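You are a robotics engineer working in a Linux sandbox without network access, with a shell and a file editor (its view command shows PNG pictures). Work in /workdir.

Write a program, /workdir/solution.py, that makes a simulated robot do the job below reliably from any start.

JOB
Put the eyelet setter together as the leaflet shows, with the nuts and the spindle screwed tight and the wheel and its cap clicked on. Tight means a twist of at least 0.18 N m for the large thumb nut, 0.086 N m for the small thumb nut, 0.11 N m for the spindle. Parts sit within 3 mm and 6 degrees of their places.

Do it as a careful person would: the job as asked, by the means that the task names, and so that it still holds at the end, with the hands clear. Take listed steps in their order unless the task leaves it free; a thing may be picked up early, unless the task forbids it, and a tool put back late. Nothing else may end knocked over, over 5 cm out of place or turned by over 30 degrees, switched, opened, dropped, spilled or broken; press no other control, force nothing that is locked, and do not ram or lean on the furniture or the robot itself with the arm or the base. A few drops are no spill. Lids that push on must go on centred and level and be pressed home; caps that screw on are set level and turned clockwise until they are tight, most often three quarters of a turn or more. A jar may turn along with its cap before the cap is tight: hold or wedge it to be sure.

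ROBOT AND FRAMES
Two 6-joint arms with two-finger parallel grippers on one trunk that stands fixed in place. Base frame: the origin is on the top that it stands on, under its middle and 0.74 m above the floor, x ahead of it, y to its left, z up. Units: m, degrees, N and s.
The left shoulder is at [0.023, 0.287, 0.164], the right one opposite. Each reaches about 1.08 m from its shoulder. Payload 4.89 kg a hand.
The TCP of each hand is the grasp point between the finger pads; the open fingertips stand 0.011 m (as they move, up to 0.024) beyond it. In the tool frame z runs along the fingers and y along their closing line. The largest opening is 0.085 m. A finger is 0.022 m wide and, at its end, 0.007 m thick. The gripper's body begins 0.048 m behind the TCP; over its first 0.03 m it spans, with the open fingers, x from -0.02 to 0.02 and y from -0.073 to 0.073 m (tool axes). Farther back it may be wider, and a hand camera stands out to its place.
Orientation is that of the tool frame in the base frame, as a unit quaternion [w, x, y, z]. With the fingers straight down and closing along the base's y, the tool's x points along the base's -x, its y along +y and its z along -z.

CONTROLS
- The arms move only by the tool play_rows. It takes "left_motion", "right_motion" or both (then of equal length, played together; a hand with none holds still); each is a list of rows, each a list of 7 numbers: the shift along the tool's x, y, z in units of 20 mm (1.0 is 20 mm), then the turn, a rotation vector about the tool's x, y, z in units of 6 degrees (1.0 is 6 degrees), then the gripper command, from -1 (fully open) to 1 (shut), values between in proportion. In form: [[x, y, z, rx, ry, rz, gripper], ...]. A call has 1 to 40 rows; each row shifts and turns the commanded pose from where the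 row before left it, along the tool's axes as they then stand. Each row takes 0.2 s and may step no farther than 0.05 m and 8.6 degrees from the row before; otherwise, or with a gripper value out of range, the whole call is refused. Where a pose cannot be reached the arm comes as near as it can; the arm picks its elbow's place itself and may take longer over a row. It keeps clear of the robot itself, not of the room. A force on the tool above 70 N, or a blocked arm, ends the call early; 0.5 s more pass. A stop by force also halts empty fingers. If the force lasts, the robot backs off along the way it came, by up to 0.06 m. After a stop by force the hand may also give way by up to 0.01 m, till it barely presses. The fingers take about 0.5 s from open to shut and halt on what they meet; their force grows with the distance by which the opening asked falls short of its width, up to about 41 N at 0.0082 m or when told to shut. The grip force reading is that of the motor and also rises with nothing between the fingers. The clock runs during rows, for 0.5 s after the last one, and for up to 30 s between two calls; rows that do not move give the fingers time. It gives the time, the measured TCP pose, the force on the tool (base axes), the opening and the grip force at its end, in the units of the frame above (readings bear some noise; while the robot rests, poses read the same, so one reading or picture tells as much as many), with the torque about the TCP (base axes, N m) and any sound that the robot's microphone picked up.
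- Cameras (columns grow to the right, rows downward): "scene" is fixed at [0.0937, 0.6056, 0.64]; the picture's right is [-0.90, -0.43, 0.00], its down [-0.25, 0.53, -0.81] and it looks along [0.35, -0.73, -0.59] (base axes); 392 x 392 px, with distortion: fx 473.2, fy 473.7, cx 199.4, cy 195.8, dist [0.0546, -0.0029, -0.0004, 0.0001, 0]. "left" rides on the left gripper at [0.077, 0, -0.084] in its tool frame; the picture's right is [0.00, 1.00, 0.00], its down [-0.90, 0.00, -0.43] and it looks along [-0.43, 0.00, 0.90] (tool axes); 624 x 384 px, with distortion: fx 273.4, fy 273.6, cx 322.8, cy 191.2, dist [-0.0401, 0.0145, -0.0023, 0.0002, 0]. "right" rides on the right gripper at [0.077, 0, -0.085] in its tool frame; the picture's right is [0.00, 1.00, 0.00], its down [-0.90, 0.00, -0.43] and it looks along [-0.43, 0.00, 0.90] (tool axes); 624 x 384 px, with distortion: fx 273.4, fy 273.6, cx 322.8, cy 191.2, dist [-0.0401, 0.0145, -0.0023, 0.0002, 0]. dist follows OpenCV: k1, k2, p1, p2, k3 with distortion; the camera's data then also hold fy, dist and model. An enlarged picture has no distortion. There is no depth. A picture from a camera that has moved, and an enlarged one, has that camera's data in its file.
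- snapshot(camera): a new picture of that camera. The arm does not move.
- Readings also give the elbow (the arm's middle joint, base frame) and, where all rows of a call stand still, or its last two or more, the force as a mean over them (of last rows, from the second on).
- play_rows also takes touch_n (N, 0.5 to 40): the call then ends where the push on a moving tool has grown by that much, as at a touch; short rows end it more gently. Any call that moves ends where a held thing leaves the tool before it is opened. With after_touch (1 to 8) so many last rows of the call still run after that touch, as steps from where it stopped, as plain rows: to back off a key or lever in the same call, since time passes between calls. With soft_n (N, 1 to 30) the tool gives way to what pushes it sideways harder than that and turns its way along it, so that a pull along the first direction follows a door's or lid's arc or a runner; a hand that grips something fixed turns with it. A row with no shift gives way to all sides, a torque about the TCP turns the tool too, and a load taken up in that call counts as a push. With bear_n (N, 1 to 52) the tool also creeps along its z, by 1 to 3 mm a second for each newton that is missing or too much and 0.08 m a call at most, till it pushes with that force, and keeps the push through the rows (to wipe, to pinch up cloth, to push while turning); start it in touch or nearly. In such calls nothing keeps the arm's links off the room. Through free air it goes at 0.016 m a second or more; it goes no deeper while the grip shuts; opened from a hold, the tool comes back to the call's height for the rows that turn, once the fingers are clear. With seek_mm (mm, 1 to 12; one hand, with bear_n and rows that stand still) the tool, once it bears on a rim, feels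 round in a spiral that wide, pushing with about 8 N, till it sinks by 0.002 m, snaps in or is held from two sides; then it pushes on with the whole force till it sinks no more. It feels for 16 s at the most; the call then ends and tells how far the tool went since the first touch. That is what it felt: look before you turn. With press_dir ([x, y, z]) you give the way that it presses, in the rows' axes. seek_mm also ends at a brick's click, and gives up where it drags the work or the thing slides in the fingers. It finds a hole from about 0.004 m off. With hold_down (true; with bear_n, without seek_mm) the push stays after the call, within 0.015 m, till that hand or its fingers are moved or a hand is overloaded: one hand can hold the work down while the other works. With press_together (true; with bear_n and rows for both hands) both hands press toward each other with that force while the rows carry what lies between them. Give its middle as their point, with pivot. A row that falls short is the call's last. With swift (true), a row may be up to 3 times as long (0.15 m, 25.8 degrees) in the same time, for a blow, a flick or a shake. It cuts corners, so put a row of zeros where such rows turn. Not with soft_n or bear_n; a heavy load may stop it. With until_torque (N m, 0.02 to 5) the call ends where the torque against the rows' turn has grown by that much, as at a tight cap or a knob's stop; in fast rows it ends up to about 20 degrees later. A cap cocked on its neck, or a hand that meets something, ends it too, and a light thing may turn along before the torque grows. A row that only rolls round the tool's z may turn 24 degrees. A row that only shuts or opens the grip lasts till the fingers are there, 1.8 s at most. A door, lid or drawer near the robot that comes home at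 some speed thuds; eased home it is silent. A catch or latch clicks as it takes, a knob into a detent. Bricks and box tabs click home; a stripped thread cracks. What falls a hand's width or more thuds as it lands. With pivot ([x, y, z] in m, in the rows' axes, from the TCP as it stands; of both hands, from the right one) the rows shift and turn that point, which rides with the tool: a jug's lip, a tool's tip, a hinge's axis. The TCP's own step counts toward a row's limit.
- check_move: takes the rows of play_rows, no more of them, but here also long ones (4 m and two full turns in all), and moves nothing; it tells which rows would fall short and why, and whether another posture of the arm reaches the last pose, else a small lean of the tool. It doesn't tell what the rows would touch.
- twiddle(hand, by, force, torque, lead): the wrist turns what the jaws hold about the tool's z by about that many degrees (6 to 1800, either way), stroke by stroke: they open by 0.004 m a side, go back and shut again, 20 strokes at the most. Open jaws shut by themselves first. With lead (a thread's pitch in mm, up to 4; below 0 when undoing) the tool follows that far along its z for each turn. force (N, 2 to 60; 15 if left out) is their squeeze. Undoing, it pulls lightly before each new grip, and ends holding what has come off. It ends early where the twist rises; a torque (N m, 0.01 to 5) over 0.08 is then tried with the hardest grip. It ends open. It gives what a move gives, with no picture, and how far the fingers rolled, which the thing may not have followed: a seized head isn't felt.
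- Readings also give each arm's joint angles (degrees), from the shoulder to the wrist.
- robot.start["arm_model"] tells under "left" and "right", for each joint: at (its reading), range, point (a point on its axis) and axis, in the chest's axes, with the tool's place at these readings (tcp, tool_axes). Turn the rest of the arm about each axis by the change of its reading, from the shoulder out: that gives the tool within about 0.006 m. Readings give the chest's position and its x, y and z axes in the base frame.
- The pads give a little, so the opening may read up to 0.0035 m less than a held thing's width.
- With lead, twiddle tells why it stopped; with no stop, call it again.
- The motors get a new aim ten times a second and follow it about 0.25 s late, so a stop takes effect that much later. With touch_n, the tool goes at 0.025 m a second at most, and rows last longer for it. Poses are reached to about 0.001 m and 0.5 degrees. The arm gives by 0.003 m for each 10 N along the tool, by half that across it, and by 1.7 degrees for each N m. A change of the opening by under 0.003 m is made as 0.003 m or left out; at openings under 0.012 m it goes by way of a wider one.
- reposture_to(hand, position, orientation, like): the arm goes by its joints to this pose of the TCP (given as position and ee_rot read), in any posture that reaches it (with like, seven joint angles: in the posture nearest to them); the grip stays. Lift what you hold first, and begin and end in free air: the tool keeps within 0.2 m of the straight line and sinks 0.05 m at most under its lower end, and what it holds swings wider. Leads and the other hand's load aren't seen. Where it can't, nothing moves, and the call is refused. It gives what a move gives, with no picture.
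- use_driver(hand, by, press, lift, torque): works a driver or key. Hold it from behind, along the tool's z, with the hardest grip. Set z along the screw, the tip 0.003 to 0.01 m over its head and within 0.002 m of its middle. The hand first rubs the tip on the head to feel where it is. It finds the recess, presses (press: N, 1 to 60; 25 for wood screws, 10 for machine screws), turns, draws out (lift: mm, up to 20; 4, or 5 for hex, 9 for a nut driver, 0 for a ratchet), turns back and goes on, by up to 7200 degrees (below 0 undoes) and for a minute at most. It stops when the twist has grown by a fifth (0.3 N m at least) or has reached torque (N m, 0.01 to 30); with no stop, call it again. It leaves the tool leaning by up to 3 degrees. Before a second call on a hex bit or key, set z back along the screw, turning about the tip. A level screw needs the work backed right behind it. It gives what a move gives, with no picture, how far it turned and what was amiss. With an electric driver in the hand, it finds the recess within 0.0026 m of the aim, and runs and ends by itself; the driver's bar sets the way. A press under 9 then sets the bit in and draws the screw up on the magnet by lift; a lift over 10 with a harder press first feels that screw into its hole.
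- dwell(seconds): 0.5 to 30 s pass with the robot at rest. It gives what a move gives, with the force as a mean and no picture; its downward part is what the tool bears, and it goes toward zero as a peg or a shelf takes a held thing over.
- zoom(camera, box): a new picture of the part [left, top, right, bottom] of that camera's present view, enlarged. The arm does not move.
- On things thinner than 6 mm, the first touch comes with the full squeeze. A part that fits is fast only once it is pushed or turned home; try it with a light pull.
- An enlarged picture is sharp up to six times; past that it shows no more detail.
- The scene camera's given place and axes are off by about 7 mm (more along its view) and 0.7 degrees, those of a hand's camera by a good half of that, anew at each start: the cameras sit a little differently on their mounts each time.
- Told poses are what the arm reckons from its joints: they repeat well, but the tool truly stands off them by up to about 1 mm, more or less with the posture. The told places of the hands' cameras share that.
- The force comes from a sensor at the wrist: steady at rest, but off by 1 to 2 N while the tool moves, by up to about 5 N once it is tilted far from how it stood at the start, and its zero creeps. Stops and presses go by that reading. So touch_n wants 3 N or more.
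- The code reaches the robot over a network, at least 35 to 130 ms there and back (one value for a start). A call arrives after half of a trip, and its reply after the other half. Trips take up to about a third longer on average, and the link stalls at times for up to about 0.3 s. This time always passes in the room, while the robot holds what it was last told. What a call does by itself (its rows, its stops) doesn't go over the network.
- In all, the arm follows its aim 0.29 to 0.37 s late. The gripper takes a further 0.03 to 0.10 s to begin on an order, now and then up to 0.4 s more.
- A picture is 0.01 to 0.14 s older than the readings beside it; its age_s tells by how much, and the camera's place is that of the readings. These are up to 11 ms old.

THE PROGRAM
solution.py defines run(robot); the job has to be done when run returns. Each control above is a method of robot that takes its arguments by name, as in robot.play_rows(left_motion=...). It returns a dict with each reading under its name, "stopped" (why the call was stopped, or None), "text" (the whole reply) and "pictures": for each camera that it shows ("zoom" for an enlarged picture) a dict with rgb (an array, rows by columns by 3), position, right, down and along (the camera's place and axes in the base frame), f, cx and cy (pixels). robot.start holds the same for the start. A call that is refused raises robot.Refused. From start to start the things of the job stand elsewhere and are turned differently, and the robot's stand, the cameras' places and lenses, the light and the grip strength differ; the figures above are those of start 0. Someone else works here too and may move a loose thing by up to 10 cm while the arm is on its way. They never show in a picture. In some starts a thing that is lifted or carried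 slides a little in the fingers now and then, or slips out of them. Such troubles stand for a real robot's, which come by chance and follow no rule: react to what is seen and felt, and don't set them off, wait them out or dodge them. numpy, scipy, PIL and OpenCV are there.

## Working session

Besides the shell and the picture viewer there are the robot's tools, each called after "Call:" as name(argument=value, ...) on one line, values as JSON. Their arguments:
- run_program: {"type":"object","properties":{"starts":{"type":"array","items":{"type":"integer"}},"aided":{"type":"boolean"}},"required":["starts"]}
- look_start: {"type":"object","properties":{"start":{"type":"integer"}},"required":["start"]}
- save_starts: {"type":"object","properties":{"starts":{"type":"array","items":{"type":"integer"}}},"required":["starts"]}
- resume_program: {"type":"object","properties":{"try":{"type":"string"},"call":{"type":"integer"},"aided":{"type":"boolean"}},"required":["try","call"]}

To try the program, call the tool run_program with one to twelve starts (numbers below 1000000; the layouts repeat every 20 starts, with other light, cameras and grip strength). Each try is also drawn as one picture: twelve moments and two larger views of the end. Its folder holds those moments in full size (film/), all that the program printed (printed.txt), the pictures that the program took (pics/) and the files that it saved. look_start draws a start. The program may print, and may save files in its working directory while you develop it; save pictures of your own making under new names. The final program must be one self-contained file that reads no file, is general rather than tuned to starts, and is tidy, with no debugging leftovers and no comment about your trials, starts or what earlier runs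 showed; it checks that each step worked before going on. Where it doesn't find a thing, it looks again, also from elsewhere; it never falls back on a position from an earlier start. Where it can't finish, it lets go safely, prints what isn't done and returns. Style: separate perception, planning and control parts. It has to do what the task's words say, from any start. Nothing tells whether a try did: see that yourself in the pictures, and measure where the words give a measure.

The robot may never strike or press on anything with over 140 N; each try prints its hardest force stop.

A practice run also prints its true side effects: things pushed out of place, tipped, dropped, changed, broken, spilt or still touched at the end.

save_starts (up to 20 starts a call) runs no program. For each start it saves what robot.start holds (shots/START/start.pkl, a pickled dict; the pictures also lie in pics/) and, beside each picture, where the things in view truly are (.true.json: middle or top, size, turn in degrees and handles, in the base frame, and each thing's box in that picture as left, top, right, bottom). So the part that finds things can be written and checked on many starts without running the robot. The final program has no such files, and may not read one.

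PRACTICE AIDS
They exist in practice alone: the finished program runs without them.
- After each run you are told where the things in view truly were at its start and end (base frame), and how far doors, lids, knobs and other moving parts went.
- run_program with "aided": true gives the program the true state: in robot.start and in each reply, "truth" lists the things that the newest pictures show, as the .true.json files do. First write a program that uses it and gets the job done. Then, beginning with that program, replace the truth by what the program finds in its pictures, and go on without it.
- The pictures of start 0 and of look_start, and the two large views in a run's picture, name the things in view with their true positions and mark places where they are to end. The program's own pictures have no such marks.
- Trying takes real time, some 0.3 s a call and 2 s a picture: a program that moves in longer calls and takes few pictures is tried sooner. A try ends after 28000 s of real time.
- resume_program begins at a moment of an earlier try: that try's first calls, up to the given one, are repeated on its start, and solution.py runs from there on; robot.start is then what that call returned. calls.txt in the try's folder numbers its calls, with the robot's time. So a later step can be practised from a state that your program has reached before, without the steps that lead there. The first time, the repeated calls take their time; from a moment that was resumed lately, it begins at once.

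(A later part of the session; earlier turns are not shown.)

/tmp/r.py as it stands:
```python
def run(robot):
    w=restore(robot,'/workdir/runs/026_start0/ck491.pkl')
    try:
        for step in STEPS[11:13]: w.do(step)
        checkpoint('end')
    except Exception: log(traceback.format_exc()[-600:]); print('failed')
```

```bash
cd /workdir && cat src/h_job.py
```

```text
# ======================================================================================
# The job
# ======================================================================================

SIDE_GIVE = 0.15 * MM               # of the arm, for each newton
SEARCH_OFFSETS = [turn(Z, yaw) @ X * radius * MM for radius, count in ((0.9, 4), (1.8, 8))
                  for yaw in np.arange(count) * 360 / count]


class Setback(Exception):
    """Something went wrong that another attempt may mend."""


def descent(height, free, enough):
    """The heights of the rows of a descent from this one: close together where a touch is to be expected."""
    heights = []
    while height > -1.5 * MM or not heights:
        height -= MM if height > free - 4 * MM or height < enough + 4 * MM else 3 * MM
        heights.append(height)
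    return heights


class Worker:
    """Works with one hand at a time while the other waits at the side."""

    def __init__(self, robot):
        self.troubles = Setback, robot.Refused
        self.hands = [Hand(robot, side) for side in ("left", "right")]
        self.hand = None
        self.bench = None
        self.load = None
        self.left_at = None         # where the present step's part last left the fingers
        self.fast = False           # whether that part has been screwed tight or clicked on

    def persist(self, action, *arguments, attempts=8):
        """Does something, and begins it anew after each setback."""
        for attempt in range(1, attempts + 1):
            try:
                return action(*arguments)
            except self.troubles as trouble:
                if attempt == attempts:
                    raise
                print(f"Another attempt, since {trouble}.")
                with suppress(*self.troubles):
                    self.back_off(keep_load=attempt % 2)

    def back_off(self, keep_load):
        hand = self.hand
        hand.lose_aim()
        if not self.load:
            hand.jaws(min(max(hand.gap + 0.008, hand.opening, 0.03), WIDEST_GAP))
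        self.move(Pose([*hand.aim.p[:2], min(hand.aim.p[2] + 0.05, 0.36)], hand.aim.R), step=0.015)
        if self.load and not keep_load:
            self.put_aside()

    # ---- getting about

    def room(self, *but):
        return Room(self.bench, self.hand.arm, but)

    def go(self, goal):
        hand = self.hand
        self.move(*self.room().route(hand.aim, goal, hand.gap, self.load) if self.bench else [goal])

    def move(self, *goals, step=0.04):
        arrived = self.hand.travel(*goals, step=step)
        self.check_load()
        if not arrived:
            if self.load:
                self.look_at_load()
            raise Setback("the hand didn't get where it should")

    def check_load(self, seen=True):
        if self.load and (self.hand.gap < self.load.width - 6 * MM or not seen):
            name, self.left_at, self.load = self.load.kind.name, self.hand.pose.at(self.load.middle), None
            raise Setback(f"the {name} slipped from the fingers")

    def use(self, hand):
        """Makes this the working hand, and takes the other out of its way."""
        if hand is not self.hand:
            self.hand = next(other for other in self.hands if other is not hand)
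            self.park()
            self.hand = hand

    def park(self):
        self.go(Pose([0.45, 0.5 * self.hand.arm.outward, 0.34], DOWN))

    # ---- looking

    def set_up(self):
        """Finds the base, learns on it how the cameras sit, and looks for the parts."""
        self.use(self.hands[0])
        self.bench = Bench(self.find_base(), [hand.arm.foot for hand in self.hands])
        views = []
        for hand in self.hands:
            self.use(hand)
            self.calibrate()
            views += self.survey()
        self.bench.fit_furniture(views)
        self.bench.search(views)

    def find_base(self):
        hand = self.hand
        for y in (0.0, 0.2, -0.2):
            self.go(eye_pose(hand.told_mount, [0.28, y, 0.46], [0.36, y, 0]))
            for place in find_base(hand.photo(hand.camera.at(Z * 0.4), 2.0))[:3]:
                view = hand.photo(place.p, 0.35)
                fits = [Thing(BASE, place.turned(turn(Z, yaw))) for yaw in (0, 180)]
                for found in fits:
                    found.pose = fit([view], [found], leeway(30, 8, 0.3, 10), 12 * MM)[0]
                    found.score = match(view, found) or 0.0
                best = max(fits, key=lambda found: found.score)
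                if best.score > 0.3:
                    return Pose([*best.pose.p[:2], MAT_TOP], turn(Z, best.pose.yaw))
        raise Setback("the base isn't to be seen")

    def calibrate(self):
        hand, base = self.hand, self.bench.base
        facing = hand.arm.facing(Pose(base.pose.p + 0.2 * Z, DOWN))
        views, hand.fix.pose = [], Pose()
        for yaw, place in CALIBRATION_POSES:
            self.go(Pose(base.pose.p + turn(Z, facing + yaw) @ place, pointing(facing + yaw)))
            views.append(hand.photo(base.pose.p + 0.04 * Z, 0.3))
        for reach in (12 * MM, 2 * MM):
            base.pose = fit(views, [base], leeway(50, 0.01, 0.01, 5), reach, fix=hand.fix)[0]
        base.score = min(edge_match(view, base) or 0.0 for view in views)
        if base.score < 0.35:
            raise Setback("the pictures of the base don't agree")

    def survey(self, sideways=0.15):
        """Pictures of the whole bench from the working hand's side."""
        hand, middle = self.hand, self.bench.mat.pose.at([-0.09, 0, MAT_TOP])
        views = []
        for x in (0.14, -0.04, -0.22):
            eye = np.r_[middle[:2] + [0.4 * x - 0.09, hand.arm.outward * sideways], 0.46]
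            poses = [eye_pose(hand.told_mount, eye + ahead * X, middle + x * X) for ahead in (0, 0.06, 0.12)]
            pose = next(filter(hand.can_reach, poses), None)
            if pose:
                self.go(pose)
                views += [hand.photo(middle + [x, y, 0], 0.42) for y in (0.19, -0.19)]
        return views

    def look_everywhere(self, sideways):
        views = []
        for hand in sorted(self.hands, key=lambda hand: hand is not self.hand):
            self.use(hand)
            views += self.survey(sideways)
        self.bench.loose = []
        self.bench.search(views)

    def views_around(self, point, lowest):
        """Takes the hand to three sides of a point in turn, and gives its height above the point at each."""
        hand, start = self.hand, self.hand.arm.angles(self.hand.aim)[1]
        for yaw, higher in ((0, 0), (120, 0.03), (-120, 0.1)):
            poses = viewpoints(self.room(), point, start + yaw, lowest + higher, hand.gap)
            pose = next(filter(hand.can_reach, islice(poses, 5)), None)
            if pose:
                self.go(pose)
                yield pose.p[2] - point[2]

    def look_around(self, point, kind):
        """Searches the surroundings of a point; gives the part of that kind that turns up there, or None."""
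        bench, before = self.bench, list(self.bench.loose)
        views = [self.hand.photo(point, 0.11 + height) for height in self.views_around(point, 0.09)]
        bench.search(views, (0.5, 0.48, 0.48))
        for found in bench.loose:
            if found.kind is kind and found not in before:
                found.pose = fit(views, [found], leeway(5, 3, 10, 10), 2 * MM, bench.things)[0]
                return found
        return None

    def locate(self, kind):
        """A loose part of that kind."""
        if self.left_at is not None:
            point, self.left_at = np.r_[self.left_at[:2], MAT_TOP], None
            self.look_around(point, kind)
        for sideways in (0.15, 0.05, 0.22, None):
            things = [thing for thing in self.bench.loose if thing.kind is kind]
            if things:
                return min(things, key=lambda thing: norm(thing.middle - self.hand.aim.p))
            if sideways:
                self.look_everywhere(sideways)
        raise Setback(f"no {kind.name} is to be seen")

    def inspect(self, thing, axes):
        """Looks at a loose part from close above; gives it as it really lies, or None if it isn't there."""
        bench = self.bench
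        self.go(Pose(thing.middle - axes[:, 2] * (0.085 + thing.kind.shape.middle[2]), axes))
        bench.loose.remove(thing)
        found = look_closely(self.hand.photo(thing.middle, 0.2), thing, bench.things)
        if found.score < 0.52 or abs(wrap(found.pose.tilt, 90)) > 3:
            return self.look_around(thing.middle, thing.kind)
        bench.loose.append(found)
        return found

    def photo_of(self, load):
        return self.hand.photo(self.hand.pose.at(load.middle), max(0.07, 2.6 * load.kind.shape.radius))

    def look_at_load(self):
        self.load.follow(self.photo_of(self.load))
        self.check_load(self.load.score > 0.3)

    def look_at_setter(self, point, others):
        """Measures the setter anew, most exactly around a point, with these other things before it."""
        view = self.hand.photo((point + self.bench.base.middle) / 2, 0.26)
        if not self.bench.locate_setter(view, point, others):
            raise Setback("the setter isn't where it was")
        return view

    def examine(self, step):
        """The step's part, if it is at or straight above its place; else None."""
        bench, views, found = self.bench, [], None
        seated = Thing(step.kind, bench.seat(step))
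        for _ in self.views_around(seated.middle, max(bench.top, seated.top) + 0.055 - seated.middle[2]):
            views.append(self.look_at_setter(seated.middle, [seated]))
            found = bench.look_above_seat(views, step, [0.0])
            if found.score > 0.5:
                return found
        if views:
            found = bench.look_above_seat(views, step, [0.0, *np.arange(3 * MM, step.way + 2 * MM, 2 * MM)])
        return found if found and found.score > 0.33 else None

    # ---- picking up

    def fetch(self, kind):
        """Ends with a part of that kind upright in the working hand."""
        for attempt in range(8):
            thing = self.locate(kind)
            seen = self.inspect(thing, self.choose_hand(thing, attempt))
            if not seen or norm(seen.middle - thing.middle) > 0.012:
                continue
            room, ahead = self.room(seen), self.hand.aim.R[:, 0]
            grasps = straight_grasps(room, seen)[:6]
            for grasp in sorted(grasps, key=lambda grasp: angle_between(seen.pose.R @ grasp.tool.R[:, 0], ahead) > 10):
                if self.reaches(seen.pose @ grasp.tool):
                    return self.pick(seen, grasp)
            self.rearrange(seen, room)
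        raise Setback(f"the {kind.name} can't be taken")

    def reaches(self, tool):
        return self.hand.can_reach(Pose([*tool.p[:2], 0.2], tool.R), tool)

    def choose_hand(self, thing, attempt):
        """Goes on with a hand that can get at the thing; gives the axes with which it should look at it."""
        hands = sorted(self.hands, key=lambda hand: -hand.arm.outward * thing.middle[1] - 0.04 * (hand is self.hand))
        for hand in hands[::-1] if attempt % 4 == 3 else hands:
            self.use(hand)
            for tool in approaches(self.room(thing), thing):
                if self.reaches(tool):
                    return tool.R
        self.bench.loose.remove(thing)
        raise Setback(f"the {thing.kind.name} lies out of reach")

    def take_hold(self, thing, grasp):
        hand, kind = self.hand, thing.kind
        tool = thing.pose @ grasp.tool
        hand.jaws(grasp.opening())
        self.go(tool.shifted(Z * 0.03))
        if hand.feel_down(tool, np.arange(27, -1, -3) * MM, 6.0) and hand.pose.p[2] > tool.p[2] + 2 * MM:
            raise Setback(f"something is in the way at the {kind.name}")
        hand.jaws(grasp.width - 2.5 * MM if kind.soft else 0.0)
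        held = grasp.tool.inverse()
        held.p[[0, 2]] = hand.pose.local(thing.pose.p)[[0, 2]]
        load = Load(kind, held, width=grasp.width)
        if -4.5 * MM < hand.gap - grasp.width < 2 * MM:
            load.view = self.photo_of(load)
            load.seen = look_in_jaws(load.view, kind, held)
        if not load.seen or load.seen.score < 0.3 or norm(load.seen.middle - load.middle) > 2 * MM:
            raise Setback(f"the {kind.name} wasn't where the jaws closed")
        self.load = load

    def pick(self, thing, grasp):
        self.take_hold(thing, grasp)
        self.bench.loose.remove(thing)
        self.move(self.hand.aim.shifted(Z * (0.02 + thing.kind.shank)), step=0.015)

    def rearrange(self, thing, room):
        """Sets a part upright, or else moves it to where it can be taken better."""
        for grasp, goals, holder in chain(rightings(room, thing), shiftings(room, thing)):
            if goals and self.reaches(thing.pose @ grasp.tool):
                goal = next((goal for goal in goals[:6] if self.reaches(goal @ grasp.tool)), None)
                if goal:
                    self.pick(thing, grasp)
                    return self.set_down(goal, holder)

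    # ---- putting down

    def tool_for(self, pose):
        """Where the tool has to be for its load to be at this pose."""
        return pose @ self.load.pose.inverse()

    def put_aside(self):
        room, held = self.room(), Thing(self.load.kind, self.hand.pose @ self.load.pose)
        for place, _, holder in places_for(room, held, squared(held)):
            goals = spun(room, place, Grasp(self.load.pose.inverse(), self.load.width), holder)
            goal = next((goal for goal in goals[:6] if self.reaches(self.tool_for(goal))), None)
            if goal:
                return self.set_down(goal, holder)

    def set_down(self, goal, holder):
        """Puts the load into a holder or on the mat."""
        hand, kind = self.hand, self.load.kind
        free = kind.shank if holder else 2 * MM
        self.go(self.tool_for(goal).shifted(Z * (free + 0.025)))
        self.look_at_load()
        if holder:
            view = hand.photo(holder.middle, 0.14)
            held = Thing(kind, view.tool @ self.load.pose)
            holder.pose = fit([view], [holder], leeway(5, 0.05, 0.05, 0.1), 4 * MM, [held])[0]
            goal = Pose(self.bench.in_holder(kind, holder).p, goal.R)
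        self.lower(goal, free, free / 2 if holder else 4 * MM)
        self.load = None
        self.bench.loose.append(Thing(kind, goal))
        self.let_go()

    def lower(self, seat, free, enough):
        """Lowers the load by feel toward a seat, to within enough; it can first touch when it is free above it."""
        hand, tool = self.hand, self.tool_for(seat)

        def height():
            self.check_load()
            return hand.pose.p[2] - tool.p[2]

        if height() > free + 3 * MM:
            self.move(tool.shifted(Z * (free + 3 * MM)), step=0.015)
        offsets, newtons, goal, idle = iter(SEARCH_OFFSETS), 6.0, tool, hand.rest()
        for _ in range(24):
            hand.feel_down(goal, descent(hand.aim.p[2] - tool.p[2], free, enough), newtons)
            blocked = height()
            if blocked < enough:
                return
            hand.nudge(-Z * newtons * 0.4 * MM)
            push = (hand.force - idle) * [1, 1, 0]
            if blocked - height() > 1.6 * MM or norm(push) > 1.5:
                goal = goal.shifted(push * SIDE_GIVE)
            elif blocked < free - 4 * MM:
                newtons += 4.0
            else:
                offset = next(offsets, None)
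                if offset is None:
                    break
                self.move(goal.shifted(Z * (blocked + 2 * MM)))
                goal = tool.shifted(offset)
                blocked += 2 * MM
            if newtons > 18:
                break
            hand.nudge(goal.p + Z * min(blocked, height() + 2 * MM) - hand.aim.p)
        raise Setback(f"the {self.load.kind.name} doesn't go into its place")

    def let_go(self):
        hand = self.hand
        hand.jaws(min(hand.gap + 0.009, WIDEST_GAP))
        self.move(hand.aim.shifted(Z * 0.04), step=0.015)

    # ---- fitting

    def do(self, step):
        self.left_at, self.fast = None, not step.catch
        self.bench.fitted.append(self.persist(self.fit_part, step))

    def fit_part(self, step):
        """Goes on from wherever the step's part is until it is seen in its place and is fast; gives it."""
        bench = self.bench
        for _ in range(3):
            near = self.left_at is not None and norm((self.left_at - bench.seat(step).p)[:2]) < 0.03
            found = self.examine(step) if near and not self.load else None
            if found and self.fast and found.pose.p[2] - bench.seat(step).p[2] < 2 * MM:
                return found
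            self.bring_home(step, self.take_up_again(step, found) if found else self.line_up(step))
        raise Setback(f"the {step.kind.name} doesn't stay in its place")

    def take_up_again(self, step, thing):
        """Takes hold of a part that is on its way into its place; gives the pose that it has to get to."""
        grasps = straight_grasps(self.room(), thing)
        if not grasps:
            raise Setback(f"the hand has no room at the {step.kind.name}")
        self.take_hold(thing, grasps[0])
        return self.bench.seat(step)

    def line_up(self, step):
        """Brings the step's part over its place and measures both; gives the pose that the part has to get to."""
        if not self.load:
            self.fetch(step.kind)
        bench, load = self.bench, self.load
        while True:
            held = load.pose
            spin = fitting_spin(self.room(), step, Grasp(held.inverse(), load.width))
            if spin is None:
                raise Setback(f"the hand has no room to fit the {step.kind.name} as it holds it")
            seat = bench.seat(step).turned(turn(Z, spin))
            hover = Z * (bench.top + 0.022 - seat.p[2])
            tool = self.tool_for(seat).shifted(hover)
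            self.go(tool.shifted(tool.R @ [-0.045, 0.06 * (step.kind.shape.radius > 0.05), 0]))
            self.look_at_setter(seat.p + Z * step.way, [Thing(step.kind, self.hand.pose @ held)])
            seat = bench.seat(step).turned(turn(Z, spin))
            self.move(self.tool_for(seat).shifted(hover))
            self.look_at_load()
            if angle_between(held.axis, load.pose.axis) < 2 and norm(held.p - load.pose.p) < 2 * MM:
                return seat

    def bring_home(self, step, seat):
        snaps = self.hand.snaps
        if step.catch:
            self.lower(seat, step.way, (step.way + step.last_stretch) / 2)
        else:
            self.lower(seat.shifted(Z * step.last_stretch), step.way - step.last_stretch, 1.5 * MM)
        height = self.hand.pose.p[2] - self.tool_for(seat).p[2]
        self.load, self.left_at = None, seat.p
        if step.pitch:
            self.screw(step, seat, height)
        elif step.catch:
            self.click(step, seat, snaps)
        self.fast = True
        self.let_go()

    def screw(self, step, seat, height):
        """Runs the part in the jaws down its thread from this height, stroke by stroke, and tightens it."""
        hand, kind = self.hand, step.kind
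        opening, firm = kind.width + 0.007, kind.width - 4 * MM
        start, sweep = stroke_range(self.room(), seat @ straight_grasp(kind).tool, opening)
        if angle_between(hand.aim.axis, -Z) < 2 and abs(wrap(hand.aim.yaw - start.yaw)) < 4:
            hand.jaws(firm)
        else:
            hand.regrip(start.shifted(Z * height), opening, firm)
        for _ in range(int(16 * 360 / max(sweep, 60))):
            before = hand.arm.roll(hand.aim)
            stalled = hand.twist(sweep, 0.1)
            height = max(height - step.pitch * MM * (before - hand.arm.roll(hand.aim)) / 360, 0.0)
            if stalled:
                hand.regrip(start.shifted(Z * height), opening, 0.0)
                if hand.wind_up(min(sweep, 50), step.twist + 0.15) > 1.2 * step.twist + 0.04:
                    return
            hand.regrip(start.shifted(Z * height), opening, firm)
            if hand.gap < kind.width - 3 * MM:
                break
        raise Setback(f"the {kind.name} doesn't get tight")

    def click(self, step, seat, snaps):
        """Presses the part in the jaws home, if need be with the fingertips on its top, till a new snap is heard."""
        hand = self.hand
        if hand.snaps == snaps:
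            hand.press(24)
        if hand.snaps == snaps:
            self.let_go()
            hand.jaws(0.0)
            top = Pose(seat.p + Z * (step.kind.shape.high[2] + tip_reach(0)), pointing(hand.arm.angles(hand.aim)[1]))
            self.move(top.shifted(Z * 8 * MM), step=0.015)
            hand.feel_down(top, np.arange(7, -3, -1) * MM, 4.0)
            hand.press(52)
        if hand.snaps == snaps and self.hand.pose.p[2] > top.p[2] + 0.6 * MM:
            raise Setback(f"the {step.kind.name} doesn't click on")

    def withdraw(self):
        """Puts down what is still held, and takes the hand clear."""
        if self.load:
            self.put_aside()
        self.park()


def run(robot):
    worker, to_do = Worker(robot), list(STEPS)
    try:
        worker.persist(worker.set_up, attempts=3)
        while to_do:
            worker.do(to_do[0])
            to_do.pop(0)
        print("The eyelet setter is put together.")
    except worker.troubles as trouble:
        print(f"Stopped, since {trouble}. Not fitted: {', '.join(step.kind.name for step in to_do)}.")
        with suppress(*worker.troubles):
            worker.back_off(keep_load=False)
    with suppress(*worker.troubles):
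        worker.persist(worker.withdraw, attempts=3)
```

```bash
cd /workdir && cat dev/none.py dev/tail.py dev/res.sh dev/mk.sh dev/show.py; ls runs/033_start55 | head -40
```

```text
# ---------------------------------------------------------------- development only
import pickle, time, traceback, copy
np.set_printoptions(suppress=True)
LOG=open('log.txt','w')
_print=print
def print(*a):
    log('PRINT',*a)
    if not str(a[0]).startswith('Another'): _print(*a)
class Proxy:
    def __init__(s,robot,n=0): s.r=robot; s.n=n; s.last=robot.start; s.start=robot.start; s.Refused=robot.Refused
    def __getattr__(s,k):
        f=getattr(s.r,k)
        def g(**a):
            s.n+=1; r=f(**a)
            if k!='check_move':
                if r.get('truth'): s.truth=r['truth']
                s.last={**s.last,**r}
            ex={k2:v for k2,v in r.items() if not k2.startswith(('left_','right_','chest','text','time','stopped','pictures','truth')) and 'times' not in k2 and 'joints allow' not in k2}
            if k not in('check_move','zoom') and (ex or r['stopped'] and 'changed by as much' not in r['stopped'] and 'torque grew' not in r['stopped']): log('   !',k,r['stopped'],ex)
            if k=='check_move' and 'fall short' in r['text']: log('   cannot reach')
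            return r
        return g
def log(*a): _print(f"[{P.n} {P.last['time_s']:.0f}]",*[np.round(x,2) if isinstance(x,(np.ndarray,float)) else x for x in a],file=LOG,flush=True)
def ps(p,ref=None):
    p=p if ref is None else ref.inverse()@p
    return f"{np.round(p.p/MM,1)} t{p.tilt:.1f} y{p.yaw:.0f}"
def spy(cls,name,after=None,before=None):
    f=getattr(cls,name) if cls else globals()[name]
    def g(*a,**k):
        b=before(*a,**k) if before else None
        r=f(*a,**k)
        if after: after(r,b,*a,**k)
        return r
    setattr(cls,name,g) if cls else globals().__setitem__(name,g)
def hs(h): return f"{h.side[0]} {np.round(W.bench.base.pose.local(h.pose.p)/MM,1)} aim{np.round((h.aim.p-h.pose.p)/MM,1)} roll{h.arm.roll(h.pose):.0f} F{h.force} T{h.torque} gap{h.gap/MM:.1f}/{P.last[h.side+'_grip_force']}"
def savev(v,b,h,*a):
    name=f'v{P.n:04d}'; pickle.dump(dict(v.picture,rgb=cv2.imencode('.png',v.rgb)[1],tool=(v.tool.p,v.tool.R),gap=v.gap,fix=(v.fix.pose.p,v.fix.pose.R),state=state(W)),open(name+'.pkl','wb'))
KINDS={k.name:k for k in [s.kind for s in STEPS]+[BASE,HOLDER,MAT,LEAFLET]}
def pk(t): return t and (t.kind.name,t.pose.p,t.pose.R,t.score)
def upk(t): return t and Thing(KINDS[t[0]],Pose(t[1],t[2]),t[3])
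def state(w):
    b=w.bench
    return dict(n=P.n,step=len(b.fitted) if b else 0,hand=w.hand and w.hand.side,load=pk(w.load),lw=w.load and w.load.width,
        bench=b and {k:([pk(t) for t in v] if isinstance(v,list) else pk(v)) for k,v in vars(b).items() if k not in('robot','mast')},
        hands=[dict(aim=(h.aim.p,h.aim.R),opening=h.opening,doubt=h.doubt,fix=(h.fix.pose.p,h.fix.pose.R)) for h in w.hands])
def checkpoint(tag):
    pickle.dump(dict(state(W),start=P.start),open(f'ck{P.n}.pkl','wb')); log('CHECKPOINT',tag)
def restore(robot,f):
    global P,W
    d=pickle.load(open(f,'rb')); P=Proxy(robot,d['n']); P.start=d['start']; w=W=Worker(P)
    for h,x in zip(w.hands,d['hands']):
        h.read(robot.start); h.aim=Pose(*x['aim']); h.opening=x.get('opening',.085*(1-x.get('grip',-1))/2); h.doubt=x['doubt'] if np.ndim(x['doubt']) else READING_NOISE*4; h.fix.pose=Pose(*x['fix'])
        if h.side==d['hand']: w.hand=h
    w.bench=Bench(upk(d['bench']['base']).pose,[h.arm.foot for h in w.hands])
    for k,v in d['bench'].items(): setattr(w.bench,k,[upk(t) for t in v] if isinstance(v,list) else upk(v))
    t=upk(d['load']); w.load=t and Load(t.kind,t.pose,width=d['lw'])
    return w
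spy(Hand,'photo',savev)
spy(Hand,'feel_down',lambda r,b,h,*a:log('  feel',r,hs(h)))
spy(Hand,'nudge',lambda r,b,h,*a:log('  nudge',hs(h)))
spy(Hand,'play',lambda r,b,h,*a,**k:'until_torque' in k and log('  stroke',r,hs(h)))
spy(Hand,'wind_up',lambda r,b,h,*a:log('  wound',r,'by',wrap(b-h.aim.yaw),hs(h)),lambda h,*a:h.aim.yaw)
spy(Worker,'calibrate',lambda r,b,w:log('calib',ps(w.bench.base.pose),w.bench.base.score,ps(w.hand.fix.pose)))
spy(Bench,'search',lambda r,b,s,*a,**k:log('search: missing',[k.name for k in s.missing()],'holders',len(s.holders),'new',[(t.kind.name.split()[-1],round(t.score,2),round(t.pose.tilt)) for t in s.loose if t not in b]),lambda s,*a,**k:list(s.loose))
spy(None,'look_closely',lambda r,b,v,t,o:log(' close',t.kind.name,r.score,ps(r.pose),'moved',(r.middle-t.middle)/MM))
spy(Worker,'look_around',lambda r,b,w,*a:log(' around',r and (ps(r.pose),round(r.score,2))))
spy(Worker,'pick',lambda r,b,w,t,g:log(' picked',hs(w.hand),'lean',angle_between(w.hand.pose.axis,-Z)))
spy(Load,'follow',lambda r,b,l,v:log(' inhand',l.score,'was',b[1],'prior off',b[2]/MM,*(['SLID',(l.middle-b[0].at(l.kind.shape.middle))/MM,np.degrees(twist_between(b[0],l.pose)[4])] if l.pose is not b[0] else [])),lambda l,v:(l.pose,l.seen.score,l.seen.middle-l.middle))
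spy(Bench,'locate_setter',lambda r,b,s,*a:log(' setter',s.base.score,'moved',(s.base.pose.p-b.p)[:2]/MM,s.base.pose.yaw-b.yaw),lambda s,*a:s.base.pose)
spy(Worker,'examine',lambda r,b,w,s:log(' examine',r and (np.round((r.pose.p-w.bench.seat(s).p)/MM,1),round(r.score,2))))
spy(Worker,'do',None,lambda w,s:checkpoint(f'{STEPS.index(s)} {s.kind.name}'))
spy(Worker,'set_down',None,lambda w,g,h:log(' set_down',ps(g),'holder' if h else 'mat'))
_si=Setback.__init__
def _init(s,m): _si(s,m); log('SETBACK',m)
Setback.__init__=_init
_Worker_init=Worker.__init__
def _winit(s,robot):
    global P,W
    if not isinstance(robot,Proxy): robot=P=Proxy(robot)
    W=s; _Worker_init(s,robot)
Worker.__init__=_winit
_run=run
def run(robot):
    try: _run(robot)
    except Exception: log(traceback.format_exc()[-900:]); print('CRASH')
    log('END')
def begin(robot):
    global P,W
    P=Proxy(robot); W=Worker(P); return W
# res.sh RUN CALL FIRST [LAST]: builds a program that resumes at a checkpoint
cat > /tmp/r.py <<EE
def run(robot):
    w=restore(robot,'/workdir/runs/$1/ck$2.pkl')
    try:
        for step in STEPS[$3:$4]: w.do(step)
        checkpoint('end')
    except Exception: log(traceback.format_exc()[-600:]); print('failed')
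EE
sh /workdir/dev/mk.sh /tmp/r.py
cd /workdir; cat src/a_head.py src/b_shapes.py src/c_things.py src/d_see.py src/e_find.py src/e_know.py src/f_plan.py src/g_control.py src/h_job.py > /tmp/clean.py
if [ -n "$1" ]; then cat /tmp/clean.py dev/tail.py $1 > solution.py; else cp /tmp/clean.py solution.py; fi; python3 -m py_compile solution.py
exec(open('/workdir/dev/h.py').read())
KINDS={k.name:k for k in [s.kind for s in STEPS]+[BASE,HOLDER,MAT,LEAFLET]}
def upk(t): return t and Thing(KINDS[t[0]],Pose(t[1],t[2]),t[3])
def loadv(f):
    p=pickle.load(open(f,'rb')); p['rgb']=cv2.imdecode(p['rgb'],1)
    v=View(p,CameraFix(Pose(*p['fix'])),Pose(*p['tool']),p['gap']); st=p['state']; b=None
    if st['bench']:
        b=Bench(upk(st['bench']['base']).pose,[[.06,.42],[.06,-.42]])
        for k,x in st['bench'].items(): setattr(b,k,[upk(t) for t in x] if isinstance(x,list) else upk(x))
    return v,b,upk(st['load'])
if __name__=='__main__' and len(sys.argv)>2 and sys.argv[0].endswith('show.py'):
    ims=[]
    for n in sys.argv[2:]:
        raw=n.endswith('r'); v,b,l=loadv(glob.glob(f'runs/{sys.argv[1]}*/v{int(n.rstrip("r")):04d}.pkl')[0])
        T=[] if raw or not b else b.setter+b.loose+b.holders+([Thing(l.kind,v.tool@l.pose)] if l else [])
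        ims.append(overlay(v,[t for t in T if v.shows(v.project(t.middle),-200)],label=False))
    mont(ims,2)
calls.txt
ck162.pkl
ck191.pkl
ck224.pkl
ck246.pkl
ck280.pkl
ck342.pkl
ck384.pkl
ck45.pkl
ck70.pkl
ck93.pkl
film
film.png
log.txt
pics
printed.txt
solution.py
v0003.pkl
v0004.pkl
v0006.pkl
v0008.pkl
v0010.pkl
v0012.pkl
v0015.pkl
v0016.pkl
v0019.pkl
v0020.pkl
v0023.pkl
v0024.pkl
v0027.pkl
v0029.pkl
v0031.pkl
v0033.pkl
v0036.pkl
v0037.pkl
v0040.pkl
v0041.pkl
v0044.pkl
v0045.pkl
v0048.pkl
```

```bash
cd /workdir && grep -n "ck384\|checkpoint" runs/033_start55/log.txt | head -20; awk 'NR>=1' runs/033_start55/log.txt | tail -150 | cut -c1-220
```

```text
[266 427]   feel True r [-11.4  48.6 122.4] aim[-0.2 -0.2  0. ] roll1 F[ 0.2 -0.2  0.2] T[ 0.02 -0.03  0.  ] gap21.6/8.0
[267 428]   nudge r [-11.2  48.5 122.2] aim[-0.4 -0.1 -2.2] roll1 F[ 0.  -0.9  4.3] T[-0.03  0.   -0.01] gap21.6/8.3
[268 430]   nudge r [-11.5  48.5 122.4] aim[-0.2 -0.2  0. ] roll1 F[ 2.5 -1.   0.6] T[ 0.04 -0.06  0.01] gap21.6/7.7
[269 431]   feel True r [-11.5  48.5 122. ] aim[-0.2 -0.2  0. ] roll1 F[ 1.3 -1.1 -0.4] T[0.17 0.18 0.  ] gap21.9/8.5
[270 432]   nudge r [-11.3  48.6 121.3] aim[-0.4 -0.3 -1.7] roll1 F[ 1.4 -1.4  3. ] T[0.09 0.19 0.  ] gap21.9/9.1
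[271 434]   nudge r [-12.2  48.9 122.2] aim[ 0.5 -0.9 -0.2] roll1 F[ 1.4 -0.6 -0.6] T[0.09 0.18 0.  ] gap21.9/8.9
[272 435]   feel True r [-10.8  48.6 121.1] aim[-0.9 -0.6  0. ] roll1 F[ 0.9 -0.2  0. ] T[0.07 0.1  0.01] gap21.9/8.6
[273 436]   nudge r [-10.9  48.6 121. ] aim[-0.8 -0.6 -2.3] roll1 F[ 2.6 -1.8  4.2] T[0.04 0.05 0.01] gap21.9/8.2
[274 438]   nudge r [-11.   47.8 120.9] aim[-0.5 -0.1  0.2] roll1 F[ 2.   0.9 -1.3] T[0.02 0.16 0.01] gap21.9/8.1
[275 440]   feel False r [-10.8  48.  102.2] aim[-0.7 -0.3 -1.1] roll1 F[0.4 0.1 2.5] T[-0.09  0.1   0.03] gap21.9/9.0
[280 444]  setter 0.59 moved [ 0.46 -0.11] 0.01
[280 444]  examine (array([-0.2,  0.1, -0. ]), 0.64)
[280 444] CHECKPOINT 7 buffer
[284 453]  close buffer 0.79 [141.5 204.3  11.2] t89.9 y-4 moved [-0.37 -0.19  0.  ]
[289 461]   feel False l [-176.2  240.1   19. ] aim[-0.8  1.3 -0. ] roll17 F[1.  0.2 1.5] T[-0.02  0.04  0.04] gap31.6/0.1
[292 464]  picked l [-176.3  240.4   39.3] aim[-0.6  0.7 -0.3] roll17 F[ 0.9 -0.4  0.8] T[ 0.04  0.08 -0.03] gap20.5/2.3 lean 27.78
[292 464]  set_down [264.2 121.2  19.9] t89.9 y16 mat
[294 465]  inhand 0.72 was 0.75 prior off [ 0.49 -0.03  0.  ]
[297 470]   feel False l [-52.6 163.5  26.8] aim[-0.7  0.5 -0.8] roll37 F[0.1 0.  3.8] T[ 0.01 -0.02  0.01] gap20.5/2.0
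[302 475]  close buffer 0.63 [264.2 120.   19.9] t89.9 y15 moved [ 0.03 -1.18 -0.  ]
[307 483]   feel False l [-43.4 165.   27.7] aim[-0.9  0.6 -0.1] roll-145 F[0.6 0.3 1.2] T[ 0.01 -0.01 -0.01] gap32.1/0.1
[310 485]  picked l [-43.5 165.1  47.8] aim[-0.7  0.4 -0.1] roll-145 F[0.3 0.4 0.6] T[-0.06  0.03 -0.02] gap20.0/3.3 lean 31.4
[310 485]  set_down [270.2 120.8   9. ] t0.0 y-4 mat
[312 490]  inhand 0.76 was 0.69 prior off [-0.09  0.32  0.01]
[315 494]   feel False l [-77.1 160.8  23.5] aim[-0.6 -0.2 -1.5] roll-119 F[ 0.  -0.3  3.9] T[ 0.07 -0.24  0.15] gap20.0/3.2
[320 501]  close buffer 0.7 [270.7 120.7   9. ] t0.0 y-4 moved [ 0.51 -0.11 -0.  ]
[324 507]   feel False l [-60.2 159.6  26. ] aim[ 0.1 -0.1  0.4] roll-0 F[0.3 0.2 0.8] T[-0.04  0.03  0.03] gap32.1/0.2
[327 510]  picked l [-60.2 159.8  46.3] aim[ 0.1 -0.3  0.1] roll-0 F[0.9 0.1 0.4] T[-0.04  0.11  0.  ] gap19.2/6.1 lean 0.23
[328 511]    ! play_rows stopped in row 1 (left hand): the held thing left the tool; the commanded pose is now the measured one {}
[329 511]  inhand 0.59 was 0.58 prior off [-0.03 -0.11  0.01]
[329 511] SETBACK the hand didn't get where it should
[329 511] PRINT Another attempt, since the hand didn't get where it should.
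[332 516]  setter 0.69 moved [ 1.01 -0.75] 0.16
[334 517]  inhand 0.58 was 0.58 prior off [-0.03 -0.11  0.01]
[337 525]   feel True l [-12.2 -48.2 102.3] aim[0.1 0.3 0. ] roll4 F[0.  0.  1.2] T[ 0.   -0.02  0.02] gap21.9/11.3
[342 528]  setter 0.64 moved [-0.32 -0.09] 0.02
[342 528]  examine (array([ 0.4, -0.5,  0. ]), 0.69)
[342 528] CHECKPOINT 8 top punch
[346 537]  close top punch 0.64 [ 241.4 -330.4    8.9] t0.2 y-1 moved [ 0.91  0.07 -0.  ]
[351 544]   feel False r [ -82.9 -290.2   53.5] aim[-0.4 -0.4  0. ] roll10 F[ 1.2 -0.3 -0.3] T[0.06 0.18 0.01] gap28.1/0.1
[354 546]  picked r [ -82.9 -290.3   99.3] aim[-0.3 -0.2  0.2] roll10 F[ 1.   0.9 -1.3] T[-0.12  0.16  0.01] gap19.7/45.7 lean 14.82
[354 546]  set_down [ 428.4 -244.3   10.7] t0.2 y-1 holder
[356 549]  inhand 0.79 was 0.77 prior off [-0.85  0.58  0.  ]
[360 557]   feel True r [ 105.6 -204.1   55.4] aim[-0.5  0.1  0. ] roll-6 F[0.2 1.  0.5] T[-0.07  0.15  0.03] gap19.7/44.5
[365 561]  close top punch 0.73 [ 430.7 -244.3   10.7] t0.2 y0 moved [ 0.92  0.53 -0.01]
[369 566]   feel False r [ 102.5 -204.    54.1] aim[-0.9  0.5 -0.4] roll-6 F[ 0.8 -0.3  0.4] T[0.06 0.12 0.03] gap28.4/0.1
[372 569]  picked r [ 102.2 -203.9  100.2] aim[-0.5  0.4 -0.4] roll-6 F[ 1.   0.6 -2. ] T[-0.08  0.15 -0.02] gap19.7/45.0 lean 0.0
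[374 572]  setter 0.61 moved [-0.62  0.77] -0.23
[376 573]  inhand 0.68 was 0.58 prior off [-0.37  0.49 -0.  ]
[379 581]   feel True r [-10.4   0.8 102. ] aim[-0.5  0.1  0. ] roll6 F[ 0.8  0.  -0.4] T[0.01 0.12 0.02] gap19.7/44.8
[384 585]  setter 0.6 moved [-0.05  0.17] 0.01
[384 585]  examine (array([ 0.1,  0.7, -0. ]), 0.71)
[384 585] CHECKPOINT 9 yoke
[387 588]  close yoke 0.88 [ 260.  -254.2    9. ] t0.3 y3 moved [1.83 0.59 0.01]
[391 593]   feel False r [ -66.8 -215.8   26. ] aim[-0.7  0.4  0.2] roll-6 F[ 1.   0.1 -0.3] T[-0.01  0.15  0.01] gap43.2/0.0
[394 596]  picked r [ -67.6 -216.    46.3] aim[ 0.1  0.5 -0.1] roll-6 F[ 0.8 -0.5 -5.2] T[ 0.08  0.13 -0.01] gap34.0/45.1 lean 0.23
[396 599]  setter 0.57 moved [-0.21 -0.34] -0.06
[398 600]  inhand 0.84 was 0.82 prior off [ 0.21  0.46 -0.  ]
[401 606]   feel True r [-11.5   0.2 135.8] aim[-0.5  0.2  0. ] roll50 F[ 1.1  0.  -3.6] T[0.06 0.08 0.06] gap34.0/44.9
[402 607]   nudge r [-11.5   0.1 135.8] aim[-0.5  0.3 -2.4] roll51 F[ 0.3 -0.7  1.8] T[-0.01  0.13  0.09] gap34.0/44.4
[403 609]   nudge r [-11.5   0.2 135.8] aim[-0.5  0.2  0. ] roll50 F[ 1.2  0.2 -3.7] T[-0.02  0.15  0.07] gap34.0/44.5
[404 610]   feel True r [-11.5   0.2 135.8] aim[-0.5  0.2  0. ] roll50 F[ 1.3  0.  -3.6] T[0.06 0.13 0.07] gap34.0/45.3
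[405 612]   nudge r [-11.5   0.2 135.7] aim[-0.5  0.2 -3.9] roll51 F[ 1.4 -3.5  5.9] T[0.27 0.11 0.07] gap34.0/45.4
[406 613]   nudge r [-11.5   0.2 135.8] aim[-0.3 -0.4  0. ] roll50 F[ 2.1  3.9 -4.2] T[0.   0.11 0.05] gap34.0/44.2
[407 614]   feel True r [-11.5   0.2 135.8] aim[-0.3 -0.4  0. ] roll50 F[ 1.1  0.  -3.3] T[0.21 0.1  0.  ] gap34.0/45.1
[408 616]   nudge r [-11.5   0.1 135.8] aim[-0.3 -0.3 -4. ] roll50 F[-0.6  1.8  6.2] T[-0.01  0.14  0.09] gap34.0/44.8
[409 617]   nudge r [-11.5   0.1 135.8] aim[-0.4 -0.1  0. ] roll51 F[ 1.9  3.9 -4.2] T[0.03 0.11 0.06] gap34.0/44.7
[410 618]   feel True r [-11.5   0.1 135.8] aim[-0.4 -0.1  0. ] roll51 F[ 1.1  0.4 -2.9] T[-0.06  0.09  0.01] gap34.0/45.1
[411 620]   nudge r [-11.5   0.1 135.8] aim[-0.4 -0.1 -4. ] roll50 F[-0.5  1.9  5.9] T[-0.05  0.14  0.08] gap34.0/45.2
[412 621]   nudge r [-11.4   0.1 135.8] aim[-0.6  0.1  0. ] roll51 F[ 1.1  0.  -3.6] T[0.08 0.11 0.04] gap34.0/45.0
[413 622]   feel True r [-11.4   0.1 135.8] aim[-0.6  0.1  0. ] roll51 F[ 0.7  0.2 -1.7] T[-0.29  0.09 -0.22] gap34.0/44.5
[414 624]   nudge r [-11.5   0.1 135.7] aim[-0.5  0.1 -3.9] roll50 F[ 1.5 -3.4  6. ] T[0.17 0.1  0.03] gap34.0/45.0
[415 625]   nudge r [-11.5   0.1 135.7] aim[-0.3 -0.4  0.1] roll50 F[ 2.2  3.8 -4.1] T[0.02 0.12 0.03] gap34.0/45.0
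[416 626]   feel True r [-11.4   0.1 135.7] aim[-0.4 -0.4  0. ] roll51 F[ 1.3 -0.4 -3.5] T[0.4  0.11 0.1 ] gap34.0/44.5
[417 628]   nudge r [-11.5   0.1 135.7] aim[-0.3 -0.4 -4. ] roll50 F[-0.4  1.9  6.2] T[-0.03  0.15  0.06] gap34.0/44.6
[418 629]   nudge r [-11.4   0.1 135.8] aim[-0.5 -0.2 -0.1] roll51 F[ 1.9  3.9 -4. ] T[0.02 0.1  0.04] gap34.0/44.8
[419 631]   feel True r [-11.4   0.1 135.8] aim[-0.5 -0.2  0. ] roll51 F[ 1.5  0.4 -3.6] T[0.13 0.11 0.13] gap34.0/44.6
[420 632]   nudge r [-11.4   0.1 135.7] aim[-0.5 -0.2 -3.9] roll50 F[-0.4  1.9  6.4] T[-0.05  0.17  0.05] gap34.0/44.9
[421 634]   nudge r [-11.4  -0.  135.8] aim[-0.6  0.1  0. ] roll51 F[ 2.   4.  -4.5] T[0.02 0.11 0.03] gap34.0/44.9
[422 635]   feel True r [-11.4  -0.  135.8] aim[-0.6  0.1  0. ] roll51 F[ 1.4  0.  -3.3] T[0.1  0.14 0.01] gap34.0/44.8
[423 636]   nudge r [-11.4   0.1 135.7] aim[-0.6  0.  -3.9] roll51 F[-1.1 -2.   6.2] T[0.04 0.17 0.06] gap34.0/44.9
[424 638]   nudge r [-11.6  -0.  135.8] aim[-0.6 -0.3  0. ] roll51 F[ 4.6  2.7 -4.9] T[0.07 0.11 0.11] gap34.0/44.2
[425 639]   feel True r [-11.5  -0.  135.7] aim[-0.7 -0.3  0. ] roll51 F[ 1.2 -0.6 -2.9] T[0.27 0.09 0.11] gap34.0/45.4
[426 640]   nudge r [-11.6  -0.  135.7] aim[-0.6 -0.3 -4. ] roll51 F[2.3 0.9 5.6] T[0.   0.09 0.13] gap34.0/45.1
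[427 642]   nudge r [-11.5  -0.  135.7] aim[-0.4 -0.2  0. ] roll51 F[ 2.   3.6 -4. ] T[0.02 0.09 0.08] gap34.0/44.8
[428 643]   feel True r [-11.5  -0.  135.7] aim[-0.4 -0.2  0. ] roll51 F[ 1.3 -0.5 -3.3] T[0.34 0.1  0.14] gap34.0/44.8
[429 644]   nudge r [-11.5  -0.  135.7] aim[-0.4 -0.2 -4. ] roll51 F[-0.7  1.7  6.3] T[0.   0.13 0.12] gap34.0/44.9
[430 646]   nudge r [-11.5  -0.  135.8] aim[-0.5  0.  -0.1] roll51 F[ 2.1  3.8 -4. ] T[0.06 0.12 0.05] gap34.0/44.4
[431 647]   feel True r [-11.5  -0.  135.8] aim[-0.5  0.   0. ] roll51 F[ 1.   0.1 -3.2] T[0.1  0.09 0.06] gap34.0/44.3
[432 648]   nudge r [-11.5  -0.1 135.7] aim[-0.5  0.1 -3.9] roll51 F[-0.6  1.9  6.3] T[-0.24  0.16  0.14] gap34.0/44.8
[433 650]   nudge r [-11.5  -0.  135.7] aim[-0.7  0.2  0.1] roll51 F[ 4.3 -0.7 -3.7] T[0.13 0.09 0.1 ] gap34.0/44.5
[434 651]   feel True r [-11.5  -0.  135.7] aim[-0.7  0.2  0. ] roll51 F[ 1.5 -0.2 -2.8] T[0.12 0.09 0.1 ] gap34.0/44.6
[435 653]   nudge r [-11.6  -0.  135.7] aim[-0.6  0.2 -4. ] roll51 F[ 1.9 -3.1  6.3] T[0.09 0.1  0.13] gap34.0/44.7
[436 654]   nudge r [-11.5  -0.  135.7] aim[-0.4 -0.3  0. ] roll51 F[ 2.5  4.  -3.9] T[-0.13  0.1   0.21] gap34.0/44.6
[437 655]   feel True r [-11.5  -0.  135.7] aim[-0.4 -0.3  0. ] roll51 F[ 1.2 -0.4 -2.7] T[0.15 0.12 0.03] gap34.0/44.8
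[438 657]   nudge r [-11.5  -0.1 135.7] aim[-0.4 -0.2 -4. ] roll51 F[-0.5  1.7  6.3] T[0.05 0.15 0.08] gap34.0/45.0
[439 658]   nudge r [-11.5  -0.1 135.7] aim[-0.4 -0.2  0. ] roll51 F[ 1.9  3.7 -4.1] T[0.08 0.09 0.05] gap34.0/45.2
[440 660]   feel True r [-11.5  -0.1 135.7] aim[-0.4 -0.2  0. ] roll51 F[ 1.2  0.1 -2.8] T[0.   0.12 0.06] gap34.0/45.2
[441 661]   nudge r [-11.5  -0.1 135.7] aim[-0.4 -0.2 -5.6] roll51 F[-1.1  0.9  8.8] T[0.05 0.15 0.08] gap34.0/44.9
[442 662]   nudge r [-11.5  -0.1 135.7] aim[-0.4 -0.2  0. ] roll51 F[ 1.9  3.6 -4.2] T[0.11 0.1  0.08] gap34.0/44.3
[443 664]   feel True r [-11.5  -0.1 135.7] aim[-0.4 -0.2  0. ] roll51 F[ 1.1  0.1 -2.8] T[ 0.04  0.09 -0.02] gap34.0/45.1
[444 665]   nudge r [-11.5  -0.1 135.7] aim[-0.4 -0.2 -7.2] roll51 F[-2.4  0.2 13.9] T[0.   0.15 0.07] gap34.0/44.9
[445 667]   nudge r [-11.5  -0.1 135.7] aim[-0.8 -0.2  0. ] roll51 F[ 4.7  2.8 -4.7] T[0.16 0.05 0.09] gap34.0/44.3
[446 668]   feel True r [-11.5  -0.1 135.7] aim[-0.8 -0.2  0. ] roll51 F[ 0.9 -0.5 -1.9] T[0.1  0.07 0.  ] gap34.0/45.2
[447 670]   nudge r [-11.6  -0.1 135.7] aim[-0.7 -0.2 -7.2] roll51 F[ 0.7 -0.8 13.6] T[0.01 0.11 0.09] gap34.0/44.7
[447 670] SETBACK the yoke doesn't go into its place
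[447 670] PRINT Another attempt, since the yoke doesn't go into its place.
[452 675]  setter 0.09 moved [-0.  0.] 0.0
[452 675] SETBACK the setter isn't where it was
[452 675] PRINT Another attempt, since the setter isn't where it was.
[454 677]  set_down [270.2 120.8   9. ] t0.0 y50 mat
[456 680]  inhand 0.78 was 0.82 prior off [ 0.21  0.46 -0.  ] SLID [ 0.4  -0.13  8.72] 5.4
[459 684]   feel True r [-62.3 158.   35.5] aim[0.3 0.4 0. ] roll-6 F[ 1.3  0.4 -3.9] T[0.07 0.12 0.02] gap34.0/44.5
[465 697]  close yoke 0.89 [270.5 120.6   9. ] t0.1 y49 moved [ 0.36 -0.18  0.03]
[469 703]   feel False l [-60.5 159.7  26.3] aim[ 0.  -0.1 -0.2] roll83 F[ 0.1 -0.2  0.5] T[0.03 0.01 0.  ] gap43.2/0.0
[472 706]  picked l [-60.2 159.8  46.5] aim[-0.1 -0.2 -0.3] roll83 F[ 0.5 -0.4 -3.8] T[0.05 0.07 0.02] gap34.0/44.8 lean 0.26
[474 710]  setter 0.11 moved [-0. -0.] -0.0
[474 710] SETBACK the setter isn't where it was
[474 710] PRINT Another attempt, since the setter isn't where it was.
[477 713]  setter 0.14 moved [ 0. -0.] 0.0
[477 713] SETBACK the setter isn't where it was
[477 713] PRINT Another attempt, since the setter isn't where it was.
[479 714]  set_down [330.2 120.6   9. ] t0.0 y-31 mat
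[481 718]  inhand 0.83 was 0.84 prior off [-0.04 -0.1  -0.01] SLID [0.27 0.03 3.82] 0.39
[484 723]   feel True l [ -0.2 159.2  30.2] aim[0.  0.6 0. ] roll-2 F[ 0.4  0.1 -0.4] T[0.05 0.24 0.03] gap34.0/44.8
[489 727]  close yoke 0.86 [330.1 119.5   9. ] t0.0 y-31 moved [-0.05 -1.06  0.01]
[493 732]   feel False l [ -0.5 158.6  25.8] aim[-0.3  0.5  0.3] roll-2 F[ 0.7 -0.2  1.2] T[0.01 0.09 0.02] gap43.5/0.1
[496 734]  picked l [ -0.9 159.2  46.4] aim[ 0.1 -0.1 -0.2] roll-2 F[ 0.6  0.  -3.7] T[-0.03  0.08  0.  ] gap34.0/44.6 lean 0.11
[498 738]  setter 0.14 moved [0. 0.] -0.0
[498 738] SETBACK the setter isn't where it was
[498 738] PRINT Another attempt, since the setter isn't where it was.
[501 741]  setter 0.12 moved [0. 0.] 0.0
[501 741] SETBACK the setter isn't where it was
[501 741] PRINT Another attempt, since the setter isn't where it was.
[503 742]  set_down [330.2 120.6   9. ] t0.0 y-31 mat
[505 746]  inhand 0.78 was 0.77 prior off [ 0.25 -0.04 -0.03]
[508 751]   feel True l [ -0.5 160.1  25.9] aim[-0.1 -0.1  0. ] roll-2 F[ 0.4 -0.2 -2.3] T[0.01 0.04 0.01] gap34.0/44.6
[513 755]  close yoke 0.87 [330.  120.7   9. ] t0.0 y-31 moved [-0.17  0.07 -0.01]
[517 760]   feel False l [ -1.1 160.2  26.2] aim[ 0.1  0.1 -0.1] roll-2 F[ 0.6 -0.1  1. ] T[0.01 0.09 0.02] gap43.5/0.2
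[520 763]  picked l [ -0.3 160.4  46.7] aim[-0.5 -0.1 -0.5] roll-2 F[ 0.3 -0.4 -3.7] T[0.03 0.06 0.  ] gap34.0/45.2 lean 0.16
[522 766]  setter 0.12 moved [0. 0.] 0.0
[522 766] SETBACK the setter isn't where it was
[522 766] PRINT Another attempt, since the setter isn't where it was.
[525 769]  setter 0.13 moved [0. 0.] -0.0
[525 769] SETBACK the setter isn't where it was
[525 769] PRINT Stopped, since the setter isn't where it was. Not fitted: yoke, large thumb nut, large thumb nut, spindle, hand wheel, hub cap.
[527 771]  set_down [330.2 120.6   9. ] t0.0 y-31 mat
[529 775]  inhand 0.8 was 0.8 prior off [ 0.47 -0.07 -0.02]
[532 779]   feel True l [ -1.3 160.4  26.5] aim[ 0.2 -0.   0. ] roll-3 F[ 0.2  0.1 -2.5] T[-0.03  0.    0.02] gap34.0/44.5
[535 786] END
```

```bash
cd /workdir && export OMP_NUM_THREADS=1 && python3 dev/show.py 033_start55 396 398 452 456 && cat runs/033_start55/printed.txt | tail -20 && grep -n "^40[0-5]\|^39[6-9]" runs/033_start55/calls.txt | cut -c1-250
```

```text
Stopped, since the setter isn't where it was. Not fitted: yoke, large thumb nut, large thumb nut, spindle, hand wheel, hub cap.
396:396 599.1 s zoom
397:397 600.3 s play_rows
398:398 600.4 s zoom
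399:399 601.5 s play_rows
400:400 602.6 s dwell
401:401 605.8 s play_rows
402:402 607.3 s play_rows
403:403 608.7 s play_rows
404:404 610.0 s play_rows
405:405 611.5 s play_rows
```

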